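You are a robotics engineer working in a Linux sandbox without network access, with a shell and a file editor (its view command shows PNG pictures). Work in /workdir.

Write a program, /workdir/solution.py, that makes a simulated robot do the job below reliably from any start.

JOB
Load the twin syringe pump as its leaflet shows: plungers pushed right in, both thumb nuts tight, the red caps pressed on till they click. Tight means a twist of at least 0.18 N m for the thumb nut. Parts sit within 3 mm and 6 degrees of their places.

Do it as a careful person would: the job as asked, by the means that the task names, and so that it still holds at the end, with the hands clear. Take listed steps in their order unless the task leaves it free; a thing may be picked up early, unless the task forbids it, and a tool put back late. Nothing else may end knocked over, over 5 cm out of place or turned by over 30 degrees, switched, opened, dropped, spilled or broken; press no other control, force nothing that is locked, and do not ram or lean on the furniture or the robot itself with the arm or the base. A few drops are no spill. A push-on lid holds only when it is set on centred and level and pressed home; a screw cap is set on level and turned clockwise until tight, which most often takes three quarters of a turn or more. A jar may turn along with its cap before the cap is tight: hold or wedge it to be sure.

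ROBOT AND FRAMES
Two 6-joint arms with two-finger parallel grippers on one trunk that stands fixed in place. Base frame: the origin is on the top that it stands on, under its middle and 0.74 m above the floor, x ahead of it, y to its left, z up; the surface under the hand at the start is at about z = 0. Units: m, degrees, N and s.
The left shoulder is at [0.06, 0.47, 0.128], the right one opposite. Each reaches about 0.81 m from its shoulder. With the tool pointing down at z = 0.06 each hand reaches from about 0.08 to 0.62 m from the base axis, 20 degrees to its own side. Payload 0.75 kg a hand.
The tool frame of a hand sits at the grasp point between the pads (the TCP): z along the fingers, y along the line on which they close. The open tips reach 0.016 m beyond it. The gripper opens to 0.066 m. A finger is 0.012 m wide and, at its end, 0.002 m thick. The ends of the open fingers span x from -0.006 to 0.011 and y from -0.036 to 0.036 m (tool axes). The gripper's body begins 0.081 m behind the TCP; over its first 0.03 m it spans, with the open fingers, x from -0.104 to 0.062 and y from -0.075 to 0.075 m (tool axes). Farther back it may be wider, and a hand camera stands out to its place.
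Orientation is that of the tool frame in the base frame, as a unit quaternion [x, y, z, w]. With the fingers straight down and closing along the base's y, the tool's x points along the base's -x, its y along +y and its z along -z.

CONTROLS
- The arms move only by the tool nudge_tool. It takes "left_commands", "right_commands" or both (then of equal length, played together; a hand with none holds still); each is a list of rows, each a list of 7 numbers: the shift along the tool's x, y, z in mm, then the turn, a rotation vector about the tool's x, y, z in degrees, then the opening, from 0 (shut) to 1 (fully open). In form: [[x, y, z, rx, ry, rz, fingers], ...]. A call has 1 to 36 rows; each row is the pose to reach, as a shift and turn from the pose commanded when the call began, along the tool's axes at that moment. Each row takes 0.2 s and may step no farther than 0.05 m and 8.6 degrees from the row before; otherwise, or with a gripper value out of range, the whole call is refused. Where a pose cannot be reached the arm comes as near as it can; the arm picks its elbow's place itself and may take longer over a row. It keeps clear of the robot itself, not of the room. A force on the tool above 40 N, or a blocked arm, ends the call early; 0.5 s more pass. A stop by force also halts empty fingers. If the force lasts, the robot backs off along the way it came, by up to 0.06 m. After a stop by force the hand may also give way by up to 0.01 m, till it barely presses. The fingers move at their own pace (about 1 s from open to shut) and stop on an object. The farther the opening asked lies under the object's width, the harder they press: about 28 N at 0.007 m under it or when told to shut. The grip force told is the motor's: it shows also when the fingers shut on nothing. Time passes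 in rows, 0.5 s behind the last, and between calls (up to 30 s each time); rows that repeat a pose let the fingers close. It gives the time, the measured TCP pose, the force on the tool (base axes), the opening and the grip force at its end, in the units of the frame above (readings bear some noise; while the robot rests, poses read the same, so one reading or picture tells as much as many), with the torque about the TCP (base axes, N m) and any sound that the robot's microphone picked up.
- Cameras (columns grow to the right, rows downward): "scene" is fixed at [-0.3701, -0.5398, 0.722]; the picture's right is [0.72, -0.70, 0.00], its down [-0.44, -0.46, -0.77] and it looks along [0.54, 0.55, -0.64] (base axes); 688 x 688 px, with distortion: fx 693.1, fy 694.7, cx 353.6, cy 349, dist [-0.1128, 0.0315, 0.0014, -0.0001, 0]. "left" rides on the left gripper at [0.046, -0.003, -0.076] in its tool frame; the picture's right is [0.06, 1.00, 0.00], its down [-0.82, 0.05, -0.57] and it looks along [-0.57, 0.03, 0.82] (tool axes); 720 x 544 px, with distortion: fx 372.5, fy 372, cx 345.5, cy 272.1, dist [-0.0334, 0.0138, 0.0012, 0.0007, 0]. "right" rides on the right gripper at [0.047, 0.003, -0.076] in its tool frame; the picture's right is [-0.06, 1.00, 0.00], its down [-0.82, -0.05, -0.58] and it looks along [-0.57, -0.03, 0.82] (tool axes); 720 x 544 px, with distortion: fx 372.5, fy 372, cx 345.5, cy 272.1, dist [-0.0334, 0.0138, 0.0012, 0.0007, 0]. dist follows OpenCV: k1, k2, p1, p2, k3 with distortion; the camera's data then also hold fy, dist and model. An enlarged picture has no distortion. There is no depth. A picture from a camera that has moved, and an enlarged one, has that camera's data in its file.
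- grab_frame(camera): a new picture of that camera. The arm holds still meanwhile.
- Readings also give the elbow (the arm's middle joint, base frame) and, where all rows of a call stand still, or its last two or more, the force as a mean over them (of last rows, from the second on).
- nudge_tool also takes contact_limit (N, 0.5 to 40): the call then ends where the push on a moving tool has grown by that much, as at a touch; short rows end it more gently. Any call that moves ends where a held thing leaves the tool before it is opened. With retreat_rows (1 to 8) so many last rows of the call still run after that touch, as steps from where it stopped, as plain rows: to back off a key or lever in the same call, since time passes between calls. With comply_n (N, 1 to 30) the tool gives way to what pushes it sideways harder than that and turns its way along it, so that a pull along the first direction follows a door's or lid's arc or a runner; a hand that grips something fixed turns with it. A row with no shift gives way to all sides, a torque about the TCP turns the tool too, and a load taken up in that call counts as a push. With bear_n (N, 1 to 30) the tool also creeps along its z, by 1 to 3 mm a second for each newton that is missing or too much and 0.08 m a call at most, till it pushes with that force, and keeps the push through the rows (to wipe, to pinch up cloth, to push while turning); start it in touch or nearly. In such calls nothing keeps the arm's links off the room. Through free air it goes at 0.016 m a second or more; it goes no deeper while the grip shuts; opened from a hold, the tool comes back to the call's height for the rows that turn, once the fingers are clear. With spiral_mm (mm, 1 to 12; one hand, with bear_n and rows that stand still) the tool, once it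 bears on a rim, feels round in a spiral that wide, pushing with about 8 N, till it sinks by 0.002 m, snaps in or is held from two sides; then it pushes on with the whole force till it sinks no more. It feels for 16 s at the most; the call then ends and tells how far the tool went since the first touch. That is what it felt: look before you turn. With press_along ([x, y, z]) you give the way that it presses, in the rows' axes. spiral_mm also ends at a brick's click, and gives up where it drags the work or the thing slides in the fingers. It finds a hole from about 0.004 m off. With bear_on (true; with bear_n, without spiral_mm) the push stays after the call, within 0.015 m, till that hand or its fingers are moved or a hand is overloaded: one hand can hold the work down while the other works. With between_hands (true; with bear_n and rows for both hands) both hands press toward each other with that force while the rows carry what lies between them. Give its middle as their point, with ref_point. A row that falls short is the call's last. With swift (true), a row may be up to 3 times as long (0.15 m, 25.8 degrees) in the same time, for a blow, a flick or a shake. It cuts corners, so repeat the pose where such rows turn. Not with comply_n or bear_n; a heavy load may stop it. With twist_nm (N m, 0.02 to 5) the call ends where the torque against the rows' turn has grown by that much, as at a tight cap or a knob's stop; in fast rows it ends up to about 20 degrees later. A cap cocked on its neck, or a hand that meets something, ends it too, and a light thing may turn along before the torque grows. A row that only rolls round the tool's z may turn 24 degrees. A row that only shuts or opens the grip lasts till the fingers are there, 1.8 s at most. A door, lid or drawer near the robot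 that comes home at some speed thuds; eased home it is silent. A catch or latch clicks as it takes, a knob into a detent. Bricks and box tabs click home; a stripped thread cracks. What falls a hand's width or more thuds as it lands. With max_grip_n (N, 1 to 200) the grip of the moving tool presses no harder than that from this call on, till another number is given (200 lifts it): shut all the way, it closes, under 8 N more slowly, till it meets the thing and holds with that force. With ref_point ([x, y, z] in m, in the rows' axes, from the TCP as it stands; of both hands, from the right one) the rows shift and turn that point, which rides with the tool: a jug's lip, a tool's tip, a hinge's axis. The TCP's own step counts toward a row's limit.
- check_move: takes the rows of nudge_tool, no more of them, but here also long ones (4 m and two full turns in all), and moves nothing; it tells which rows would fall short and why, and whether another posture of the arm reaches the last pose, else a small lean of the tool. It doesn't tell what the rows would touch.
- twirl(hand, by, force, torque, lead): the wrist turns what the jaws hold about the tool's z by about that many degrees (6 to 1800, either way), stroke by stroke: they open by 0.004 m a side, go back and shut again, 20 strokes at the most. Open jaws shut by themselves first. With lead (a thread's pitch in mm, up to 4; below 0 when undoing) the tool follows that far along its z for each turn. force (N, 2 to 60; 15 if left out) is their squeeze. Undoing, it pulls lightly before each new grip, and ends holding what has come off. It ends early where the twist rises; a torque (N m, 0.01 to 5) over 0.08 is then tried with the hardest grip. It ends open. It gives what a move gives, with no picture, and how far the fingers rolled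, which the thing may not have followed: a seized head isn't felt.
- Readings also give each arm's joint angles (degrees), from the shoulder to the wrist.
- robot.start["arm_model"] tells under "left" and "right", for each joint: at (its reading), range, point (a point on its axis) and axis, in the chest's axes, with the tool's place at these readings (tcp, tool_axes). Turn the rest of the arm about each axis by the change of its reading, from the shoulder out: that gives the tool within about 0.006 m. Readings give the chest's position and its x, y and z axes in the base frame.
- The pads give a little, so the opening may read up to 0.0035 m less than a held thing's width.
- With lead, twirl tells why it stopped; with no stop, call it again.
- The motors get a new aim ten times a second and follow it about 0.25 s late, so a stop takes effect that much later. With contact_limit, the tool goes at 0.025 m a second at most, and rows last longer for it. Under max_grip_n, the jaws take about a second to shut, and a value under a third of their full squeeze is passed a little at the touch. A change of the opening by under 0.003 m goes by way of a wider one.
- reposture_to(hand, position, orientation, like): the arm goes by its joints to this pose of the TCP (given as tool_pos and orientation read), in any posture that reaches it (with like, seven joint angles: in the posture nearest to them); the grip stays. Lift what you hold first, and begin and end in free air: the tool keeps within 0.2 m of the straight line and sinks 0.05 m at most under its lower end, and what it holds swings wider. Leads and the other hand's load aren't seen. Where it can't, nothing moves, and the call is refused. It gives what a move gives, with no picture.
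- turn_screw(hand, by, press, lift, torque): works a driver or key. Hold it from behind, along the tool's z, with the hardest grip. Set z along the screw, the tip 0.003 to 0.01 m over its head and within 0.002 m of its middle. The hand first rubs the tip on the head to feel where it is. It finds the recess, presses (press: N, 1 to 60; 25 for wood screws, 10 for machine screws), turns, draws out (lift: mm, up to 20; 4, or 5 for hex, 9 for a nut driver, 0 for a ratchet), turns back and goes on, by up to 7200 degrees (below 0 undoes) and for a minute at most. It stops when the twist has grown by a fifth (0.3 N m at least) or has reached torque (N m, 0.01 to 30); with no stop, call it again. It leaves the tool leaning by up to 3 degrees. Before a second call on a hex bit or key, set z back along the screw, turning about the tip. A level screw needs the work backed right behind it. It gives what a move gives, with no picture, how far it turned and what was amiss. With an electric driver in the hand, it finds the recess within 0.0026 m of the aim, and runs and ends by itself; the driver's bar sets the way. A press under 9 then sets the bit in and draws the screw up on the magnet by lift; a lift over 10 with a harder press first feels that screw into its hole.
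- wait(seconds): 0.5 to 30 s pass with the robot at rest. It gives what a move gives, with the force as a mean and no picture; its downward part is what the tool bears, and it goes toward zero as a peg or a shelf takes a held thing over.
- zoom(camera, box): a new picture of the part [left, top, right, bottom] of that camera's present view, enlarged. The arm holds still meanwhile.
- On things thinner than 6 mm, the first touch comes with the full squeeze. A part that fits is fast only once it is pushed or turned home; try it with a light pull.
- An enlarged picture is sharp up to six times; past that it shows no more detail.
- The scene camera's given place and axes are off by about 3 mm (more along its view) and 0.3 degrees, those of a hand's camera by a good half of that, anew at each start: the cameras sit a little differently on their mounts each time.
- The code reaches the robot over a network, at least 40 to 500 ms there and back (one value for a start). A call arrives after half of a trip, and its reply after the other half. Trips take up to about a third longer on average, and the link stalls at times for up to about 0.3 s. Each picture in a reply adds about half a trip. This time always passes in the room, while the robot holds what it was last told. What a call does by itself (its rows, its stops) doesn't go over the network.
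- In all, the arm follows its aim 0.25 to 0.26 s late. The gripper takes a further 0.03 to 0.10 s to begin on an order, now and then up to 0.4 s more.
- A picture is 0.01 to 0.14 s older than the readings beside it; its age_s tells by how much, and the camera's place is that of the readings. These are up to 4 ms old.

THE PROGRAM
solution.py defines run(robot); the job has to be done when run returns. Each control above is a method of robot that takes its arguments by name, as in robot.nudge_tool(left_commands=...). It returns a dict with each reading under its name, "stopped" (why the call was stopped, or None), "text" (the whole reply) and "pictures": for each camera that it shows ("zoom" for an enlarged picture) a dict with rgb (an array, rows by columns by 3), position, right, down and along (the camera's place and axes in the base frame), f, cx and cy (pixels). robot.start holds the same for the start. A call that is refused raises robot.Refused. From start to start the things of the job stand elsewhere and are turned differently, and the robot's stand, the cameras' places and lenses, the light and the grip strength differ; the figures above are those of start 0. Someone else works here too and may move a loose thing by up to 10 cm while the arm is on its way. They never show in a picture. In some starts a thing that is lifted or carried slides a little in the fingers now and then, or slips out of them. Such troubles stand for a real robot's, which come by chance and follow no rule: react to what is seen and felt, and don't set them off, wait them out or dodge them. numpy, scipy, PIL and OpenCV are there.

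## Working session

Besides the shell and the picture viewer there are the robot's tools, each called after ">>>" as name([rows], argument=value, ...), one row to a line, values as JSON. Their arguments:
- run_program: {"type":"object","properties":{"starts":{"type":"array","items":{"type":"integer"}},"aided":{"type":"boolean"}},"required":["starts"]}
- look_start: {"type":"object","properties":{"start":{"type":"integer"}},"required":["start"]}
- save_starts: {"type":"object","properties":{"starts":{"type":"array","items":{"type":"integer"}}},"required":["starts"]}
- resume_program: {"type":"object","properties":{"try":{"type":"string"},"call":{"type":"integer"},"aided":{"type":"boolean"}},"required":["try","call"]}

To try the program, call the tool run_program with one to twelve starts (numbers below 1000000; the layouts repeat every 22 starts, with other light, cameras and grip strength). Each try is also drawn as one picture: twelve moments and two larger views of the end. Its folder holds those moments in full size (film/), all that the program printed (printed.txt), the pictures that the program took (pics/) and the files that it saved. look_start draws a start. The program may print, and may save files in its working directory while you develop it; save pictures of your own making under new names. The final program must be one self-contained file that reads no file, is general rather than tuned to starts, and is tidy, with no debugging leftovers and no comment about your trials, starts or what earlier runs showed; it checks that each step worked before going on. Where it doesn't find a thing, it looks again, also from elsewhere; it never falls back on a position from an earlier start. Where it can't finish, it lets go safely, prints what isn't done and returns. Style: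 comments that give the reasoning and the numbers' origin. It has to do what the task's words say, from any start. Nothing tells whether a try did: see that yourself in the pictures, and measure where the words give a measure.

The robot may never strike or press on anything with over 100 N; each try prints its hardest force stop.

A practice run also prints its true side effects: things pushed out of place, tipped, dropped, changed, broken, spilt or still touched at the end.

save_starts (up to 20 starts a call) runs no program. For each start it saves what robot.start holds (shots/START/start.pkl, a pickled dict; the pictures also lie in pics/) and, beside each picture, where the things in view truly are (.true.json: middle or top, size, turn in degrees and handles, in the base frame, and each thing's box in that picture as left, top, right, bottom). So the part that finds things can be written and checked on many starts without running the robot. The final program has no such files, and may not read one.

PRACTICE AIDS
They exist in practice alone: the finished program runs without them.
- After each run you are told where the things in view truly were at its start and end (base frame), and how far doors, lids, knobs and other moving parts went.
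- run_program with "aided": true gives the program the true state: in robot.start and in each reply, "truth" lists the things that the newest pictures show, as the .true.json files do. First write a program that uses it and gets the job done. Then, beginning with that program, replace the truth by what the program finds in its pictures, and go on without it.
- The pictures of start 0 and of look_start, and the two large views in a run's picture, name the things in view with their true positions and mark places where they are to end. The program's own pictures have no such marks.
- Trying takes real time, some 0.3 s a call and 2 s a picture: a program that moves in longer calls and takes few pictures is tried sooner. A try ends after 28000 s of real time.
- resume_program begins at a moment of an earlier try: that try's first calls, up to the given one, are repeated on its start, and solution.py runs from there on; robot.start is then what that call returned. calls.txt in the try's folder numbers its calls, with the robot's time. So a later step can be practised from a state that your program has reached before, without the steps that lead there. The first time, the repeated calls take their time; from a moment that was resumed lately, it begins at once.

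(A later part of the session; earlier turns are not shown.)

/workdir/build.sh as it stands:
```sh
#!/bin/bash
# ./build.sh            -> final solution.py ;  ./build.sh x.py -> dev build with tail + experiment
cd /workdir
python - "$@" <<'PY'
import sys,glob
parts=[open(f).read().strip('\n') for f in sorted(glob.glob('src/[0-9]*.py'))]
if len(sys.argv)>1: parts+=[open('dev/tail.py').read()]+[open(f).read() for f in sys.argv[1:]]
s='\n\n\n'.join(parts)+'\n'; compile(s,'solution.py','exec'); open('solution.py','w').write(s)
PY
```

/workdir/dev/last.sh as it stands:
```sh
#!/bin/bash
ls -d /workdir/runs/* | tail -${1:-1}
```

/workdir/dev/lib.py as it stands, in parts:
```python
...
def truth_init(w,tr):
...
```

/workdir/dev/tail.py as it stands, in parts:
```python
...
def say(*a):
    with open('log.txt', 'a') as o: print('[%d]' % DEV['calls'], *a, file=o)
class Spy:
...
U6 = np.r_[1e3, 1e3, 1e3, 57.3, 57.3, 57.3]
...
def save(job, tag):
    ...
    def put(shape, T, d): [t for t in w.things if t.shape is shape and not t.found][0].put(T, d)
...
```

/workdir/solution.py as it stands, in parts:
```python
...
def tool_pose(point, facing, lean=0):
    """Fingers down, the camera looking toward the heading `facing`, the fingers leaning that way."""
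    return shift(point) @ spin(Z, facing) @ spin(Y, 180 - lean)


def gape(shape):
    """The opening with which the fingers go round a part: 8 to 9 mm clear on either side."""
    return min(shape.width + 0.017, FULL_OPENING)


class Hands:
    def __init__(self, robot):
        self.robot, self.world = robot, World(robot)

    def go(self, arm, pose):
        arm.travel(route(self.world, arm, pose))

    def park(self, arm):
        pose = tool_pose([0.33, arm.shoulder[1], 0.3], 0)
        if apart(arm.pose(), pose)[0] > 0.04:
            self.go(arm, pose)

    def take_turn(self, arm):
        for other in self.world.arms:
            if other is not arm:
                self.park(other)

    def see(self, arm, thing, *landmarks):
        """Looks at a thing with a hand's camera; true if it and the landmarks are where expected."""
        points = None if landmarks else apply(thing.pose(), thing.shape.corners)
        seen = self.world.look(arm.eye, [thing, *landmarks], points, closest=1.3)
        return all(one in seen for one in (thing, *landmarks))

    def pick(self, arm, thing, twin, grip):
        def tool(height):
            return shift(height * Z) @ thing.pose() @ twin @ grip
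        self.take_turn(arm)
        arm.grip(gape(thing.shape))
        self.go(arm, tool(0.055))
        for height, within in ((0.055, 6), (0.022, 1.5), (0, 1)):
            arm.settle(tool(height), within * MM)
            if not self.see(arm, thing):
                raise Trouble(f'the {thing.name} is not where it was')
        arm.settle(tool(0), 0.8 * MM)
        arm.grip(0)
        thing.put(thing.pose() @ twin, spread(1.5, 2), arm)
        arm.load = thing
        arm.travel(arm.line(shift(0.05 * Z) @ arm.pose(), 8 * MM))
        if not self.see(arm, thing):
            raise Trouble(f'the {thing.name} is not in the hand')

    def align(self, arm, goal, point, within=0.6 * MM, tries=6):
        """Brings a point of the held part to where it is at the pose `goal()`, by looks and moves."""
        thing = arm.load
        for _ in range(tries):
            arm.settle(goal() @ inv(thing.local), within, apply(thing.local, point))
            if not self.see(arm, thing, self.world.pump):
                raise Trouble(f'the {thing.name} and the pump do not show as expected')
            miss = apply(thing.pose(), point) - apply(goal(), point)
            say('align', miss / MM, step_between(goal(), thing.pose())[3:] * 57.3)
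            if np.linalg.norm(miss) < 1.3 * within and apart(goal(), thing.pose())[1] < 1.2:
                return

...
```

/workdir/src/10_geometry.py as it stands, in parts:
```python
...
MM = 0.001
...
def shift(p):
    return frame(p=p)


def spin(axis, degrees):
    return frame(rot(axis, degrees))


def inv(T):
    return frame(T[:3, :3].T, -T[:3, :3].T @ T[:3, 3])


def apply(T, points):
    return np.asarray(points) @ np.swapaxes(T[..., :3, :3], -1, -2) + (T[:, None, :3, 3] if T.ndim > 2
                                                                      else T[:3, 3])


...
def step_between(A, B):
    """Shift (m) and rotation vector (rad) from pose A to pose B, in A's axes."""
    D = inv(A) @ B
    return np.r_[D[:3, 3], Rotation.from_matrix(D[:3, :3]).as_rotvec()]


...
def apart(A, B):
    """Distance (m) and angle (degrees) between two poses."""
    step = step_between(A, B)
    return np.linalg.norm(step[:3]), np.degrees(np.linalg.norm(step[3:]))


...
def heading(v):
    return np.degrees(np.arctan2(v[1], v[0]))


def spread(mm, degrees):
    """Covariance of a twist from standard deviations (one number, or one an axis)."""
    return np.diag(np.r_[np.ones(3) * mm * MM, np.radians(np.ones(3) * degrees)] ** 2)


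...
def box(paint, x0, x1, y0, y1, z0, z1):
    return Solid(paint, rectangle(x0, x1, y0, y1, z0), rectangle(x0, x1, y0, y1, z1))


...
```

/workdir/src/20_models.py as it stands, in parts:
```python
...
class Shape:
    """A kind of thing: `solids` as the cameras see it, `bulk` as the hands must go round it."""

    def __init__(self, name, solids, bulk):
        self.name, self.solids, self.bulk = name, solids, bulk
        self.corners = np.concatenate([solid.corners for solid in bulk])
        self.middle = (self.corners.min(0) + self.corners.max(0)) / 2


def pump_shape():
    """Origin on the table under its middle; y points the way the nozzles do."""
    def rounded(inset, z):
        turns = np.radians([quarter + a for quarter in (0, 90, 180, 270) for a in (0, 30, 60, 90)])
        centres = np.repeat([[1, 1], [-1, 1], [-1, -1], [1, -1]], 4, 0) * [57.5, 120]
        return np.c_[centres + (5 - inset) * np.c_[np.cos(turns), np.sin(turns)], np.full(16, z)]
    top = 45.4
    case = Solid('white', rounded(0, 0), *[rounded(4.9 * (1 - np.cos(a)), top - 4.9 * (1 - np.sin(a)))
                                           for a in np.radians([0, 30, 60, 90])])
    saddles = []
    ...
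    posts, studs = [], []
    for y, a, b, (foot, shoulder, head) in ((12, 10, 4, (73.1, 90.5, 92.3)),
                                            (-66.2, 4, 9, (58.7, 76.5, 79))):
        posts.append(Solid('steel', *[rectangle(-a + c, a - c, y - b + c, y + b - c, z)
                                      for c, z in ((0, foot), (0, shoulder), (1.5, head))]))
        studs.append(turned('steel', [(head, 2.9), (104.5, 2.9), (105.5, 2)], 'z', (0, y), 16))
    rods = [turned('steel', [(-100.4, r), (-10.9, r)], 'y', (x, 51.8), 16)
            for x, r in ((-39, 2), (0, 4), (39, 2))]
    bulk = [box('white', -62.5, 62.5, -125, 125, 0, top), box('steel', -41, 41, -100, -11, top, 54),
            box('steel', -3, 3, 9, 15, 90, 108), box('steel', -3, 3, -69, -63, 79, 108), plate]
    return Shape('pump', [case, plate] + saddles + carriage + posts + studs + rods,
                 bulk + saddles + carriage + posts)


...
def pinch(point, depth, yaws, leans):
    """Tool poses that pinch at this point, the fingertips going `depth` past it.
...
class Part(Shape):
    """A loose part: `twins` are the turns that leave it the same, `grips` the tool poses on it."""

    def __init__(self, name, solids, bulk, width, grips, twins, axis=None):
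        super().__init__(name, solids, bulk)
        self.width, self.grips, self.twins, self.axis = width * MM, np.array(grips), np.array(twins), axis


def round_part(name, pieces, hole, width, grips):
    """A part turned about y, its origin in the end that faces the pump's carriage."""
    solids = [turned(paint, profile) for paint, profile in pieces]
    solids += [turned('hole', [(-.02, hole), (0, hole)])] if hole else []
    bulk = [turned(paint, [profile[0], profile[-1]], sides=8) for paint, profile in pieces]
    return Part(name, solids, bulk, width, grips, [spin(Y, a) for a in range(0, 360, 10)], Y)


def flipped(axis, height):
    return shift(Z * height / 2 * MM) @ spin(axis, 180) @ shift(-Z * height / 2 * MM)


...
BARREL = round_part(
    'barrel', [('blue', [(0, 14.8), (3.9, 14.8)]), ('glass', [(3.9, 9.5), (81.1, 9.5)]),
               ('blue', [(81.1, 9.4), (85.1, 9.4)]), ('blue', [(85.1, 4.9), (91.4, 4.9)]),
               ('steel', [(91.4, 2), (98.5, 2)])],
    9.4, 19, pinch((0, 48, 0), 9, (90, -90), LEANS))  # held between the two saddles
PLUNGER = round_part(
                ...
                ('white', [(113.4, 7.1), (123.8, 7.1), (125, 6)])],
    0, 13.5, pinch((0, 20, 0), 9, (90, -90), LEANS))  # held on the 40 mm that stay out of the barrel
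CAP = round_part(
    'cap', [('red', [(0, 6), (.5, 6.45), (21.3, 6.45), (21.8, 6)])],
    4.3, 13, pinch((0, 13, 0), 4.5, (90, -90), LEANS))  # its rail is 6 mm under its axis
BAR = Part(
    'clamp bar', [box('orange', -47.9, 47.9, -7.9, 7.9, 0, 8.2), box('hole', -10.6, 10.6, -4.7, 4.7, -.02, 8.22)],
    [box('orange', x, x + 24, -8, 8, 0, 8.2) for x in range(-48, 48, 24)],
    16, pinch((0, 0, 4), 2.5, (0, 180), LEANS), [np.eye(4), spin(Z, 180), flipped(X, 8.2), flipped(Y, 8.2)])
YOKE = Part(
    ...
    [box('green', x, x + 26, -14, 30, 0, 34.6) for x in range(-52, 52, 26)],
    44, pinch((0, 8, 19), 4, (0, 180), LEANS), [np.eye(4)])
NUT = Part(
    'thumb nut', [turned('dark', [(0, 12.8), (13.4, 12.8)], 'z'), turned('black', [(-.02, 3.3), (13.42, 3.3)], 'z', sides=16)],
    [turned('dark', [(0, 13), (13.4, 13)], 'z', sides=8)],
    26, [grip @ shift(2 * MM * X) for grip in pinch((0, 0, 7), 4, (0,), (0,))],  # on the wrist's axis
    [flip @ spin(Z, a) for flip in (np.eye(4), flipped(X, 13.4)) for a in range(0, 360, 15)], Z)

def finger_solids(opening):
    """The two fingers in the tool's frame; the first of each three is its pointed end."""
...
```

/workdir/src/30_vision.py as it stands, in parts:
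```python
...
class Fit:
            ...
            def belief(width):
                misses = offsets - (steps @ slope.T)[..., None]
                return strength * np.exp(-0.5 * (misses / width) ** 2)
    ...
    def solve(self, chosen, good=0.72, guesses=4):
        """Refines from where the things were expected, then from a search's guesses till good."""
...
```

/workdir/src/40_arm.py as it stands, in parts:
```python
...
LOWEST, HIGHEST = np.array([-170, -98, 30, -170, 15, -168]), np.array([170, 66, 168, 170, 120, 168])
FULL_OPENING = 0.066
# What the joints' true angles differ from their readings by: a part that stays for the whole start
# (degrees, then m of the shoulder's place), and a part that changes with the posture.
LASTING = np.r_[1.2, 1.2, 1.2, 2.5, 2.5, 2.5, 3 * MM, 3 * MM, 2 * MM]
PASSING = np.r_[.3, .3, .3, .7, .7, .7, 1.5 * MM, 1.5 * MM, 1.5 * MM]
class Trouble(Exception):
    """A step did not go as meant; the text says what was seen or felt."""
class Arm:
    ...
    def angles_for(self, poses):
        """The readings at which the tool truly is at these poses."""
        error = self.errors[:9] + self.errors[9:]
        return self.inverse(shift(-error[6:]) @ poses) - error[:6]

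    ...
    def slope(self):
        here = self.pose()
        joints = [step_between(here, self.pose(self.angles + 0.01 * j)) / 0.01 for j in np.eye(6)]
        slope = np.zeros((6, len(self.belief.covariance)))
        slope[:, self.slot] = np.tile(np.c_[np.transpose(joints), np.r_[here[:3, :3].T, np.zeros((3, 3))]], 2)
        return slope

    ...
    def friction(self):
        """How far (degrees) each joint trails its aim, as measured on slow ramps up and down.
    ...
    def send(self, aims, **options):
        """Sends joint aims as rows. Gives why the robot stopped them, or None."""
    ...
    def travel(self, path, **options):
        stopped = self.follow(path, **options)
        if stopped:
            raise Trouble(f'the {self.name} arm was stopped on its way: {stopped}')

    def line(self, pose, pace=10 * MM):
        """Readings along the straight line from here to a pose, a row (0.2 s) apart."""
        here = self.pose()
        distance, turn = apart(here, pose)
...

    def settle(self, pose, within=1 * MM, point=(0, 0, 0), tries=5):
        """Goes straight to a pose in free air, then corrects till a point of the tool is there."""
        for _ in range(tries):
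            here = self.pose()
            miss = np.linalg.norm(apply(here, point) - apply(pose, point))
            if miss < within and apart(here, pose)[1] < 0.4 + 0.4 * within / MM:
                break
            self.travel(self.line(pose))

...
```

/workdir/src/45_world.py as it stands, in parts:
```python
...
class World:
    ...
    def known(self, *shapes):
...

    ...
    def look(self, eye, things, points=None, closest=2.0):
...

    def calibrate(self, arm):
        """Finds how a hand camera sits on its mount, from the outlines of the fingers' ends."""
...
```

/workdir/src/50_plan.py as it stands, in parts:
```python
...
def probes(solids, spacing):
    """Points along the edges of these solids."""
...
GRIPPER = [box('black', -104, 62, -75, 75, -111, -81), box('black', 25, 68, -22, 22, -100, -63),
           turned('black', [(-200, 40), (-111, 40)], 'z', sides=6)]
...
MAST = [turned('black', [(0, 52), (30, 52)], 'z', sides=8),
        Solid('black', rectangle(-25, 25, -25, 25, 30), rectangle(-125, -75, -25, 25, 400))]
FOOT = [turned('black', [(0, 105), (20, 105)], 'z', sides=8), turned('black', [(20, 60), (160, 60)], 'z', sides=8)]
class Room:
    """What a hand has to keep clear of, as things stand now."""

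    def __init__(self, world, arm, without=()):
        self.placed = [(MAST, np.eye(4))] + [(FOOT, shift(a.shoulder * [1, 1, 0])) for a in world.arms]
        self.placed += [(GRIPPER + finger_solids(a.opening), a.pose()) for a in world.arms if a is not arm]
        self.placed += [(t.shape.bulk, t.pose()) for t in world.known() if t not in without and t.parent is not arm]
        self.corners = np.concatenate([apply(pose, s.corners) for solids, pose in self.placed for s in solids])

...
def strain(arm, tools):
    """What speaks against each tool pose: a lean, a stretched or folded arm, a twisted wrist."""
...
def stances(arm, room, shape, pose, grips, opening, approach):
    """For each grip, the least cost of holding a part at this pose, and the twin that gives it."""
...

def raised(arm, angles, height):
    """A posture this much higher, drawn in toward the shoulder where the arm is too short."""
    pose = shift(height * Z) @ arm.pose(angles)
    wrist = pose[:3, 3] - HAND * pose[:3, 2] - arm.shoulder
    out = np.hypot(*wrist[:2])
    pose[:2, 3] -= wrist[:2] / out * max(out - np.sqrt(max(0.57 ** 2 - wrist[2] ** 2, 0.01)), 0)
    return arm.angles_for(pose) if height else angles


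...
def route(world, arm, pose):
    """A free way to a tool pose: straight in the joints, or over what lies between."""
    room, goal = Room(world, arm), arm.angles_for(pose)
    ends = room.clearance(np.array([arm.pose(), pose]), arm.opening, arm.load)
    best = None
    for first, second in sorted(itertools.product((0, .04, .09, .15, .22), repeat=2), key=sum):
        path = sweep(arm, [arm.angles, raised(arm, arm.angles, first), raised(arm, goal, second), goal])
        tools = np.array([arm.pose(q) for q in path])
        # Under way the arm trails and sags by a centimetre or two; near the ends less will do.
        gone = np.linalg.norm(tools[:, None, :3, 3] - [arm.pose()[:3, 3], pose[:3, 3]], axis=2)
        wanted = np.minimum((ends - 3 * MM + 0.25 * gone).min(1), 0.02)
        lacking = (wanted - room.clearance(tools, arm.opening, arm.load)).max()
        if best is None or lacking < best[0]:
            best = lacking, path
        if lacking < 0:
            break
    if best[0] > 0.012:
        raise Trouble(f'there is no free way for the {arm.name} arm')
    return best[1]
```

```bash
cd /workdir; for d in $(dev/last.sh 2); do cat $d/log.txt; done
```

```text
[42] left A rms [ 1.34  1.78  1.75  1.08  1.24] best so far [ 1.34  1.32  1.17  0.77  0.65] ori 0.31
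[82] left B rms [ 1.57  1.13  1.25  1.25  1.31] best so far [ 1.57  1.09  0.85  0.76  0.66] ori 0.32
[122] left C rms [ 1.23  1.30  1.42  1.25  1.29] best so far [ 1.23  0.87  0.87  0.79  0.62] ori 0.28
[162] left D rms [ 1.89  1.49  1.22  0.60  0.93] best so far [ 1.89  1.27  1.08  0.59  0.56] ori 0.37
[202] left E rms [ 2.42  1.80  1.02  1.34  0.65] best so far [ 2.42  1.65  0.95  0.91  0.57] ori 0.34
[245] right A rms [ 1.25  1.62  1.91  1.45  0.96] best so far [ 1.25  1.09  1.01  0.87  0.58] ori 0.26
[285] right B rms [ 1.52  1.26  1.40  1.39  1.48] best so far [ 1.52  1.14  0.88  0.50  0.48] ori 0.37
[325] right C rms [ 0.89  1.29  1.35  0.93  1.33] best so far [ 0.89  0.80  0.78  0.73  0.54] ori 0.35
[365] right D rms [ 1.88  2.18  1.19  1.01  1.06] best so far [ 1.88  1.45  0.92  0.73  0.70] ori 0.41
[405] right E rms [ 1.57  2.21  1.32  1.31  1.34] best so far [ 1.57  1.43  0.85  0.75  0.71] ori 0.41
[42] left A rms [ 1.31  0.77  1.01  0.87  0.86] best so far [ 1.31  0.75  0.70  0.59  0.59] ori 0.34
[82] left B rms [ 0.86  1.06  1.04  1.04  0.85] best so far [ 0.86  0.52  0.52  0.52  0.47] ori 0.26
[122] left C rms [ 1.44  1.23  1.23  1.12  1.15] best so far [ 1.44  0.95  0.89  0.88  0.72] ori 0.26
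[162] left D rms [ 1.80  1.24  1.02  0.72  0.75] best so far [ 1.80  0.86  0.61  0.46  0.44] ori 0.36
[202] left E rms [ 1.69  1.37  0.88  0.65  0.76] best so far [ 1.69  1.16  0.75  0.51  0.43] ori 0.35
[245] right A rms [ 1.24  1.28  1.44  1.21  1.08] best so far [ 1.24  0.84  0.76  0.59  0.59] ori 0.31
[285] right B rms [ 1.44  1.30  1.51  1.40  0.67] best so far [ 1.44  0.88  0.79  0.70  0.48] ori 0.21
[325] right C rms [ 1.97  1.20  1.91  1.90  1.28] best so far [ 1.97  0.97  0.87  0.83  0.68] ori 0.36
[365] right D rms [ 2.20  1.54  0.99  1.01  1.30] best so far [ 2.20  1.33  0.82  0.67  0.57] ori 0.47
[405] right E rms [ 2.08  2.06  1.36  1.32  1.22] best so far [ 2.08  1.59  1.26  1.00  0.66] ori 0.44
```

```bash
cd /workdir; python - <<'EOF'
s=open('src/40_arm.py').read()
a=s.index('    def settle(self')
s=s[:a]+'''    def jacobian(self, point):
        """How a point of the tool shifts, and the tool turns (base axes), for a degree of each joint."""
        here = self.pose() @ shift(point)
        steps = [step_between(here, self.pose(self.angles + 0.01 * j) @ shift(point)) for j in np.eye(6)]
        return np.kron(np.eye(2), here[:3, :3]) @ np.transpose(steps) / 0.01

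    def miss(self, pose, point, free):
        """The shift (base axes) that a point of the tool lacks; along `free` it counts a fifth."""
        miss = apply(pose, point) - apply(self.pose(), point)
        return miss - 0.8 * free * (miss @ free)

    def trim(self, pose, point, free):
        """A small correction. The big joints stick and then jump, so the wrist does what it can."""
        here = self.pose()
        lacking = np.r_[apply(pose, point) - apply(here, point), here[:3, :3] @ step_between(here, pose)[3:]]
        weights = np.eye(6) / np.radians(1)
        weights[:3, :3] = (np.eye(3) - 0.8 * np.outer(free, free)) / (0.3 * MM)
        slope = weights @ self.jacobian(point)
        reluctance = np.diag(1 / np.array([.15, .1, .15, 1, 1, 1]) ** 2)
        step = np.linalg.solve(slope.T @ slope + reluctance, slope.T @ weights @ lacking)
        before, change = self.angles, step + self.lead(step, 0.7) - self.play
        stopped = self.send(np.linspace(self.aim, self.aim + change, 6)[1:])
        if stopped:
            raise Trouble(f'the {self.name} arm was stopped: {stopped}')
        band = 1.3 * self.friction()
        self.play = np.clip(self.play + change - (self.angles - before), -band, band)

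    def lead(self, step, share):
        """The lead over their friction that the joints need for this step; a slight one asks less."""
        band = share * self.friction()
        full = np.where(step > 0, np.maximum(self.play, band), np.minimum(self.play, -band))
        return self.play + np.minimum(np.abs(step) / 0.08, 1) * (full - self.play)

    def settle(self, pose, within=1 * MM, point=np.zeros(3), free=np.zeros(3), tries=7):
        """Goes straight to a pose in free air, then corrects till a point of the tool is there.

        Each move scatters by about 1 mm, so the corrections go on till one happens to end well.
        """
        for _ in range(tries):
            distance, turn = apart(self.pose() @ shift(point), pose @ shift(point))
            if np.linalg.norm(self.miss(pose, point, free)) < within and turn < 0.6 + 0.4 * within / MM:
                break
            if distance > 3.5 * MM or turn > 1:
                self.travel(self.line(pose))
            else:
                self.trim(pose, point, free)

    def press(self, way, distance, force, point=np.zeros(3), pace=3 * MM):
        """Moves straight along `way`; where that sticks, it leans on with up to `force` newtons.

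        The joints are springs, so a plain overshoot would also push sideways. The aims are
        instead set off by just what each joint needs for a force along `way` at the tool's point.
        Gives the distance gone, and ends with the load taken off.
        """
        start, gone, aimed, push, pushed = self.pose(), 0.0, 0.0, 0.0, np.zeros(6)

        def at(place):
            return self.angles_for(shift(way * place) @ start)
        for _ in range(int(distance / pace) * 3 + 12):
            ahead = min(gone + pace, distance + 0.5 * MM)
            straying = (at(gone) - self.angles) * (0.25 if push else 0.5)
            pushing = np.degrees(self.jacobian(point)[:3].T @ way) * push / STIFFNESS
            led = self.lead((at(gone + pace) - at(gone)) / 2, 0.85)
            change = at(ahead) - at(aimed) + straying + pushing - pushed + led - self.play
            self.play, aimed, pushed, before = led, ahead, pushing, gone
            if self.send(np.linspace(self.aim, self.aim + change, 5)[1:]):
                return (self.pose() - start)[:3, 3] @ way
            gone = (self.pose() - start)[:3, 3] @ way
            stuck = gone - before < 0.25 * (ahead - before)
            say('   press gone %.1f push %.1f' % (gone * 1e3, push), (self.pose() - shift(way * gone) @ start)[:3, 3] * 1e3, 'F', self.force)
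            if gone > distance - 0.3 * MM or stuck and push >= force:
                break
            push = min(push + force / 3, force) if stuck else push
        self.send(np.linspace(self.aim, self.aim + at(gone) - at(aimed) - pushed - self.play, 4)[1:])
        self.play = np.zeros(6)
        return gone

    def grip(self, opening, **options):
        self.fingers = float(np.clip(opening / FULL_OPENING, 0, 1))
        return self.send([self.aim] * 2, **options)
'''
s=s.replace('''        here = self.pose()
        joints = [step_between(here, self.pose(self.angles + 0.01 * j)) / 0.01 for j in np.eye(6)]
        slope = np.zeros((6, len(self.belief.covariance)))
        slope[:, self.slot] = np.tile(np.c_[np.transpose(joints), np.r_[here[:3, :3].T, np.zeros((3, 3))]], 2)
        return slope''','''        own = np.kron(np.eye(2), self.pose()[:3, :3].T) @ np.c_[self.jacobian(np.zeros(3)), np.eye(6, 3)]
        slope = np.zeros((6, len(self.belief.covariance)))
        slope[:, self.slot] = np.tile(own, 2)
        return slope''')
s=s.replace("FULL_OPENING = 0.066\n","FULL_OPENING = 0.066\n# N m a degree, from the torque that the robot reports against each joint's lag behind its aim.\nSTIFFNESS = np.array([0.75, 2.2, 3.3, 0.9, 1.5, 0.28])\n")
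open('src/40_arm.py','w').write(s)

s=open('src/20_models.py').read()
s=s.replace('''    """Origin on the table under its middle; y points the way the nozzles do."""''','''    """Origin in the middle of the case's bottom, on 7 mm feet; y points the way the nozzles do."""''')
s=s.replace("bulk = [box('white', -62.5, 62.5, -125, 125, 0, top)","bulk = [box('white', -62.5, 62.5, -125, 125, -7, top)")
s=s.replace('''    """A kind of thing: `solids` as the cameras see it, `bulk` as the hands must go round it."""

    def __init__(self, name, solids, bulk):
        self.name, self.solids, self.bulk = name, solids, bulk
        self.corners = np.concatenate([solid.corners for solid in bulk])
        self.middle = (self.corners.min(0) + self.corners.max(0)) / 2
''','''    """A kind of thing: `solids` as the cameras see it, `bulk` as the hands must go round it.

    `rests` are the turns with which it can lie; they become poses on the plane z = 0.
    """

    def __init__(self, name, solids, bulk, rests=(np.eye(4),)):
        self.name, self.solids, self.bulk = name, solids, bulk
        self.corners = np.concatenate([solid.corners for solid in bulk])
        self.middle = (self.corners.min(0) + self.corners.max(0)) / 2
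        self.rests = [shift(-np.r_[apply(turn, self.middle)[:2], apply(turn, self.corners)[:, 2].min()]) @ turn
                      for turn in rests]
''')
s=s.replace('''    def __init__(self, name, solids, bulk, width, grips, twins, axis=None):
        super().__init__(name, solids, bulk)
        self.width, self.grips, self.twins, self.axis = width * MM, np.array(grips), np.array(twins), axis
''','''    def __init__(self, name, solids, bulk, rests, width, grips, twins):
        super().__init__(name, solids, bulk, rests)
        self.width, self.grips, self.twins = width * MM, np.array(grips), np.array(twins)
''')
s=s.replace("def round_part(name, pieces, hole, width, grips):","def round_part(name, pieces, hole, tilts, width, grips):")
s=s.replace("return Part(name, solids, bulk, width, grips, [spin(Y, a) for a in range(0, 360, 10)], Y)","return Part(name, solids, bulk, [spin(X, tilt) for tilt in tilts], width, grips,\n                [spin(Y, a) for a in range(0, 360, 10)])")
s=s.replace("9.4, 19, pinch","9.4, (-3.8,), 19, pinch").replace("0, 13.5, pinch","0, (-1.8,), 13.5, pinch").replace("4.3, 13, pinch","4.3, (0, 90, -90), 13, pinch")
s=s.replace("    16, pinch((0, 0, 4)","    [np.eye(4), spin(X, 90)], 16, pinch((0, 0, 4)").replace("    44, pinch(","    [np.eye(4), spin(X, 180), spin(X, 90), spin(X, -90)], 44, pinch(").replace("    26, [grip @","    [np.eye(4), spin(X, 90)], 26, [grip @")
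s=s.replace("[flip @ spin(Z, a) for flip in (np.eye(4), flipped(X, 13.4)) for a in range(0, 360, 15)], Z)","[flip @ spin(Z, a) for flip in (np.eye(4), flipped(X, 13.4)) for a in range(0, 360, 15)])")
open('src/20_models.py','w').write(s)

s=open('src/50_plan.py').read()
s=s.replace('''    def __init__(self, world, arm, without=()):
        self.placed = [(MAST, np.eye(4))] + [(FOOT, shift(a.shoulder * [1, 1, 0])) for a in world.arms]
        self.placed += [(GRIPPER + finger_solids(a.opening), a.pose()) for a in world.arms if a is not arm]
        self.placed += [(t.shape.bulk, t.pose()) for t in world.known() if t not in without and t.parent is not arm]
''','''    def __init__(self, world, without=None, hands=()):
        self.placed = [(MAST, np.eye(4))] + [(FOOT, shift(arm.shoulder * [1, 1, 0])) for arm in world.arms]
        self.placed += [(GRIPPER + finger_solids(arm.opening), arm.pose()) for arm in hands]
        self.placed += [(thing.shape.bulk, thing.pose()) for thing in world.known() if thing is not without]
''')
s=s.replace("room, goal = Room(world, arm), arm.angles_for(pose)","room = Room(world, arm.load, [other for other in world.arms if other is not arm])\n    goal = arm.angles_for(pose)")
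s=s.replace('''def raised(arm''','''def gape(shape):
    """The opening with which the fingers go round a part: 8 to 9 mm clear on either side."""
    return min(shape.width + 0.017, FULL_OPENING)


FROM_ABOVE = [0 * Z, 0.025 * Z, 0.055 * Z]
RELAY_COST = 3  # as bad as a lean of 50 degrees


def clear_spots(world, room, shape, rest):
    """Poses in both arms' reach in which the part lies flat and free, on the table or the board."""
    places = np.array([(x, y, 0) for x in np.arange(0.03, 0.45, 0.015) for y in np.arange(-0.21, 0.22, 0.015)])
    far = np.max([np.linalg.norm((places - arm.shoulder)[:, :2], axis=1) for arm in world.arms], 0)
    poses = np.array([shift(place) @ spin(Z, yaw) for place in places[far < 0.59] for yaw in range(0, 360, 30)])
    outline = apply(poses @ rest, probes(shape.bulk, 0.015)) * [1, 1, 0]
    board = world.board.shape.solids[0] if world.board.found else None
    on_board = np.zeros(len(poses), bool)
    if board:
        on_board = board.distance(apply(inv(world.board.pose()), outline + 0.005 * Z)).max(1) < -0.004
    height = np.where(on_board, 0.01, 0)
    # Taken 9 mm up, the outline is 9 mm from what bears it: nothing else may come nearer.
    free = room.distance(outline + (height[:, None, None] + 0.009) * Z).min(1) > 0.008
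    poses[:, 2, 3] = height
    return poses[free] @ rest


def plan(world, thing, seat, approach):
    """The next move of a part toward its seat: (arm, twin, grip, None) to bring it there, or with
    a pose in place of None, to lay it down where a hand can take it as the seat needs."""
    shape, room = thing.shape, Room(world, thing)
    taking = [stances(arm, room, shape, thing.pose(), shape.grips, gape(shape), FROM_ABOVE) for arm in world.arms]
    giving = [stances(arm, room, shape, seat, shape.grips, shape.width + 0.01, approach)[0] for arm in world.arms]
    take, give = np.array([cost for cost, _ in taking]), np.array(giving)
    a, g = np.unravel_index((take + give).argmin(), take.shape)
    best, move = take[a, g] + give[a, g], (world.arms[a], shape.twins[taking[a][1][g]], shape.grips[g], None)
    say('plan', thing.name, 'take', take.min(1), 'give', give.min(1), 'direct', best, a, g)
    if best > take.min() + give.min() + RELAY_COST:
        spots = clear_spots(world, room, shape, shape.rests[0])
        # Each end keeps its six best grips; the spots are then tried in the order of their strain.
        ends = [[np.unravel_index(k, cost.shape) for k in np.argsort(cost, None)[:6] if np.isfinite(cost.flat[k])]
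                for cost in (take, give)]
        strains = [np.array([cost[a, g] + strain(world.arms[a], spots[:, None] @ shape.twins @ shape.grips[g]).min(1)
                             for a, g in end]).reshape(len(end), len(spots)) for cost, end in zip((take, give), ends)]
        least = sum(s.min(0, initial=np.inf) for s in strains) + RELAY_COST
        for k in np.argsort(least)[:40]:
            if least[k] > best - 0.5:
                break
            costs = [[cost[a, g] + stances(world.arms[a], room, shape, spots[k], shape.grips[[g]], gape(shape),
                                           FROM_ABOVE)[0][0] for a, g in end] for cost, end in zip((take, give), ends)]
            if min(costs[0]) + min(costs[1]) + RELAY_COST < best:
                a, g = ends[0][np.argmin(costs[0])]
                best = min(costs[0]) + min(costs[1]) + RELAY_COST
                move = world.arms[a], shape.twins[taking[a][1][g]], shape.grips[g], spots[k]
                say('  relay', best, a, g, spots[k][:3, 3] * 1e3, heading(spots[k][:3, 0]))
    if not np.isfinite(best):
        raise Trouble(f'no hand can take the {thing.name} as it lies')
    return move


def raised(arm''')
open('src/50_plan.py','w').write(s)
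EOF
cat > src/60_task.py <<'EOF'
# ----------------------------------------------------------------------------------------------
# Handling: taking a part up, bringing it to a pose, letting it go.
# ----------------------------------------------------------------------------------------------

def tool_pose(point, facing, lean=0):
    """Fingers down, the camera looking toward the heading `facing`, the fingers leaning that way."""
    return shift(point) @ spin(Z, facing) @ spin(Y, 180 - lean)


class Hands:
    def __init__(self, robot):
        self.robot, self.world = robot, World(robot)

    def go(self, arm, pose):
        arm.travel(route(self.world, arm, pose))

    def park(self, arm):
        pose = tool_pose([0.33, arm.shoulder[1], 0.3], 0)
        if apart(arm.pose(), pose)[0] > 0.04:
            self.go(arm, pose)

    def take_turn(self, arm):
        for other in self.world.arms:
            if other is not arm:
                self.park(other)

    def see(self, arm, thing, *landmarks):
        """Looks at a thing with a hand's camera; true if it and the landmarks are where expected."""
        points = None if landmarks else apply(thing.pose(), thing.shape.corners)
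        seen = self.world.look(arm.eye, [thing, *landmarks], points, closest=1.3)
        return all(one in seen for one in (thing, *landmarks))

    def pick(self, arm, thing, twin, grip):
        def tool(height):
            return shift(height * Z) @ thing.pose() @ twin @ grip
        self.take_turn(arm)
        arm.grip(gape(thing.shape))
        self.go(arm, tool(0.055))
        for height, within in ((0.055, 8), (0.022, 2)):
            arm.settle(tool(height), within * MM)
            if not self.see(arm, thing):
                raise Trouble(f'the {thing.name} is not where it was')
        arm.settle(tool(0), 1 * MM)
        self.see(arm, thing)
        arm.settle(tool(0), 1 * MM)
        arm.grip(0)
        thing.put(thing.pose() @ twin, spread(1.5, 2), arm)
        arm.load = thing
        arm.travel(arm.line(shift(0.05 * Z) @ arm.pose(), 8 * MM))
        if not self.see(arm, thing):
            raise Trouble(f'the {thing.name} is not in the hand')
        say('held', step_between(inv(grip), thing.local) * U6, arm.opening, arm.reply[arm.name + '_finger_force'])

    def stance(self, arm, pose, approach):
        """The twin of the held part with which the hand is best placed at this pose."""
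        thing = arm.load
        cost, twin = stances(arm, Room(self.world, thing), thing.shape, pose, inv(thing.local)[None],
                             thing.shape.width + 0.004, approach)
        if not np.isfinite(cost[0]):
            raise Trouble(f'the {thing.name} sits in the hand so that it cannot go to its place')
        return thing.shape.twins[twin[0]]

    def align(self, arm, goal, point, free, within=0.7 * MM, tries=5):
        """Brings a point of the held part to where it is at the pose `goal()`, by looks and moves."""
        thing = arm.load
        for _ in range(tries):
            arm.settle(goal() @ inv(thing.local), within, apply(thing.local, point), free)
            if not self.see(arm, thing, self.world.pump):
                raise Trouble(f'the {thing.name} and the pump do not show as expected')
            miss = arm.miss(goal() @ inv(thing.local), apply(thing.local, point), free)
            say('align', miss / MM, step_between(goal(), thing.pose())[3:] * 57.3)
            if np.linalg.norm(miss) < 1.3 * within and apart(goal(), thing.pose())[1] < 1.5:
                return

    def release(self, arm, parent=None):
        thing, arm.load = arm.load, None
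        thing.put(thing.pose(), spread(1.5, 2), parent)
        arm.grip(thing.shape.width + 0.01)
        arm.travel(arm.line(shift(0.045 * Z) @ arm.pose(), 8 * MM))

    def lay_down(self, arm, spot):
        thing = arm.load
        spot = spot @ self.stance(arm, spot, FROM_ABOVE)
        self.go(arm, shift(0.04 * Z) @ spot @ inv(thing.local))
        self.see(arm, thing, self.world.board)
        arm.settle(shift(0.008 * Z) @ spot @ inv(thing.local), 2 * MM)
        arm.press(-Z, 0.016, 2, apply(thing.local, thing.shape.middle))
        self.release(arm)
        self.see(arm, thing)

    def fetch(self, thing, seat, approach):
        """Gets a part into a hand that can bring it to its seat, by way of the table if need be."""
        for _ in range(4):
            arm, twin, grip, spot = plan(self.world, thing, seat, approach)
            self.pick(arm, thing, twin, grip)
            if spot is None:
                return arm
            self.lay_down(arm, spot)
EOF
cat > dev/x1.py <<'EOF'
def status(job,thing,tag=''):
    T=inv(job.world.pump.pose())@thing.pose(); say('  ==',tag,thing.name,T[:3,3]*1e3,'y',T[:3,1]*57.3,'z',T[:3,2]*57.3)
def S(*p): return shift(np.array(p)*MM)
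def down(job,thing,seat,gap,point,force=4,keep=False):
    w=job.world; app=[0*Z,.02*Z,.05*Z]
    arm=job.fetch(thing,w.pump.pose()@seat,app); tw=job.stance(arm,w.pump.pose()@seat,app)
    goal=lambda h=0: shift(h*MM*Z)@w.pump.pose()@seat@tw
    job.go(arm,goal(gap+25)@inv(thing.local))
    job.align(arm,lambda:goal(gap+15),point,Z,4*MM,2)
    job.align(arm,lambda:goal(gap),point,Z)
    save(job,'aligned '+thing.name)
    left=(thing.pose()-goal())[2,3]
    arm.press(-Z,left+2*MM,force,apply(thing.local,point))
    job.see(arm,thing,w.pump); status(job,thing,'pressed')
    if keep: return arm
    job.release(arm,w.pump); job.see(arm,thing,w.pump); status(job,thing,'released')
def begin(robot):
    truth=robot.start['truth']; robot=Spy(robot); job=Hands(robot); w=job.world
    truth_init(w,truth)
    for a in w.arms:
        job.park(a); f=w.calibrate(a); say('calib',f.support,f.z)
    w.look(w.scene,w.known(),np.concatenate([apply(t.pose(),t.shape.corners) for t in w.known()]),6)
    return job
EOF
cat > dev/x3.py <<'EOF'
def run(robot):
    job=begin(robot); w=job.world
    for thing,x in zip(w.known(BARREL),(-34,34)):
        save(job,'barrel'); down(job,thing,S(x,-5.5,75),10,np.zeros(3))
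    save(job,'bar'); down(job,w.known(BAR)[0],S(0,12,84.5),24,np.zeros(3))
    save(job,'nut'); arm=down(job,w.known(NUT)[0],S(0,12,93),16,np.zeros(3),keep=True)
    save(job,'end')
EOF
./build.sh dev/x1.py dev/x3.py
```

```text
(no output)
```

>>> run_program(starts=[0], aided=true)

```text
start 0: the program crashed; ended at 159 s after 100 calls; force stops 0; side effects: none; picture: runs/013_start0/film.png
truly, at the start (base frame, m): syringe pump middle [0.18, 0.12, 0.056], turned -90.0 degrees; syringe barrel middle [0.08, -0.114, 0.029], turned -95.0 degrees; plunger middle [0.185, -0.116, 0.029], turned -94.0 degrees; syringe barrel middle [0.13, -0.113, 0.029], turned -93.0 degrees; plunger middle [0.235, -0.116, 0.029], turned -78.0 degrees; clamp bar middle [-0.011, -0.247, 0.005], turned -135.0 degrees; pusher yoke middle [0.332, -0.216, 0.017], turned 94.0 degrees; tip cap middle [0.08, -0.225, 0.029], turned 0.0 degrees; thumb nut middle [0.161, -0.234, 0.017], turned -99.0 degrees; tip cap middle [0.125, -0.225, 0.029], turned 0.0 degrees; thumb nut middle [0.256, -0.271, 0.017], turned 79.0 degrees; green collection tube middle [0.399, -0.552, 0.043], turned -90.0 degrees; red collection tube middle [0.355, -0.552, 0.043], turned -90.0 degrees; vacuum gauge middle [0.449, -0.552, 0.03], turned -90.0 degrees; blue collection tube middle [0.311, -0.552, 0.043], turned -90.0 degrees; extraction cartridge middle [0.399, -0.6, 0.043], turned -90.0 degrees
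truly, at the end (base frame, m): syringe pump middle [0.18, 0.12, 0.056], turned -90.0 degrees; syringe barrel middle [0.146, 0.164, 0.082], turned 0.0 degrees; plunger middle [0.185, -0.116, 0.029], turned -113.0 degrees; syringe barrel middle [0.214, 0.165, 0.082], turned -180.0 degrees; plunger middle [0.235, -0.116, 0.029], turned -106.0 degrees; clamp bar middle [-0.002, -0.276, 0.005], turned -134.0 degrees; pusher yoke middle [0.332, -0.216, 0.017], turned 94.0 degrees; tip cap middle [0.08, -0.225, 0.029], turned 0.0 degrees; thumb nut middle [0.161, -0.234, 0.017], turned -99.0 degrees; tip cap middle [0.125, -0.225, 0.029], turned 0.0 degrees; thumb nut middle [0.256, -0.271, 0.017], turned 79.0 degrees; parts board middle [0.16, -0.205, 0.013], turned -90.0 degrees
Traceback (most recent call last):
  File "solution.py", line 1399, in run
    save(job,'bar'); down(job,w.known(BAR)[0],S(0,12,84.5),24,np.zeros(3))
                     ~~~~^^^^^^^^^^^^^^^^^^^^^^^^^^^^^^^^^^^^^^^^^^^^^^^^^
  File "solution.py", line 1374, in down
    arm=job.fetch(thing,w.pump.pose()@seat,app); tw=job.stance(arm,w.pump.pose()@seat,app)
  File "solution.py", line 1277, in fetch
    self.pick(arm, thing, twin, grip)
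    ~~~~~~~~~^^^^^^^^^^^^^^^^^^^^^^^^
  File "solution.py", line 1224, in pick
    raise Trouble(f'the {thing.name} is not where it was')
<run_path>.Trouble: the clamp bar is not where it was
```

```bash
cd /workdir; grep -v ' look ' $(dev/last.sh)/log.txt | cut -c1-150
```

```text
[2] calib [0.8] [ 0.6 -0.4  0.8 -0.  -0.2 -0.2]
[4] calib [0.9] [-0.1 -0.4 -2.  -0.8  0.2 -0.2]
[5] CHECKPOINT barrel
[5] plan barrel take [0.4 0.4] give [0.  3.1] direct 0.5128768589462739 0 33
[28] held [ 0.2  0.   0.3 -0.4  1.3  0.1] 0.0184 27.8
[30] align [-0.8  0.6 -3.4] [-0.7 -0.4  0.5]
[34] align [0.2 1.1 0.2] [-0.2  0.5  0.1]
[36] align [0.7 0.3 0.3] [ 0.2  0.7 -0. ]
[36] CHECKPOINT aligned barrel
[37]    press gone 2.9 push 0.0 [0.3 1.2 0. ] F [ 1.9 -4.9  1.1]
[38]    press gone 4.9 push 0.0 [0.2 1.5 0. ] F [0.1 1.9 1.3]
[39]    press gone 6.6 push 0.0 [0.6 1.3 0. ] F [-0.3  3.   4.1]
[40]    press gone 6.9 push 0.0 [0.7 0.6 0. ] F [-0.5  3.9  7.1]
[41]    press gone 7.2 push 1.3 [ 0.9 -0.2  0. ] F [-0.4  3.6  9. ]
[42]    press gone 7.3 push 2.7 [ 0.9 -0.3  0. ] F [ 1.3  2.8 10.3]
[43]    press gone 7.3 push 4.0 [ 0.9 -0.2  0. ] F [ 1.7  2.4 13.9]
[45]   == pressed barrel [-34.1  -5.5  75.5] y [-0.2 57.3  0.2] z [ 0.8 -0.2 57.3]
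[48]   == released barrel [-34.1  -5.5  75.2] y [ 0.  57.3  0.1] z [ 1.1 -0.1 57.3]
[48] CHECKPOINT barrel
[48] plan barrel take [0.3 0. ] give [0. 4.] direct 0.67239833267149 0 34
[69] held [ 0.1  0.7 -0.2 -0.2 -0.7 -0.1] 0.0184 28.0
[71] align [-1.3  1.1 -3.5] [-1.5 -0.9  0.3]
[72] align [-1.4  1.  -3.4] [-1.4 -1.   0.3]
[78] align [ 0.8 -0.2  0.3] [-0.  -0.  -0.2]
[80] align [0.4 0.1 0.3] [-0.1 -0.2 -0.2]
[80] CHECKPOINT aligned barrel
[81]    press gone 3.4 push 0.0 [-0.1  1.8  0. ] F [-0.8 -0.6  2.6]
[82]    press gone 6.5 push 0.0 [0.7 1.2 0. ] F [ 0.8 -0.4  3.8]
[83]    press gone 8.3 push 0.0 [0.5 0.2 0. ] F [-0.9 -0.4  6. ]
[84]    press gone 8.6 push 0.0 [ 0.5 -0.1  0. ] F [-1.5  2.8  9.2]
[85]    press gone 8.7 push 1.3 [ 0.4 -0.1  0. ] F [ 0.   1.6 10.8]
[86]    press gone 8.6 push 2.7 [ 0.5 -0.1  0. ] F [-1.8  5.  11.5]
[87]    press gone 8.6 push 4.0 [ 0.4 -0.1  0. ] F [-1.8  2.2 15.9]
[89]   == pressed barrel [33.9 -5.5 75. ] y [ 0.2 57.3  0.1] z [-0.4 -0.1 57.3]
[92]   == released barrel [34.  -4.4 75.3] y [ 0.1 57.3  0.7] z [-0.3 -0.7 57.3]
[92] CHECKPOINT bar
[92] plan clamp bar take [inf 0.4] give [0.3 inf] direct inf 0 0
[92]   relay 6.718660572840042 1 9 [300.  -0.   0.] -90.00000000000001
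```

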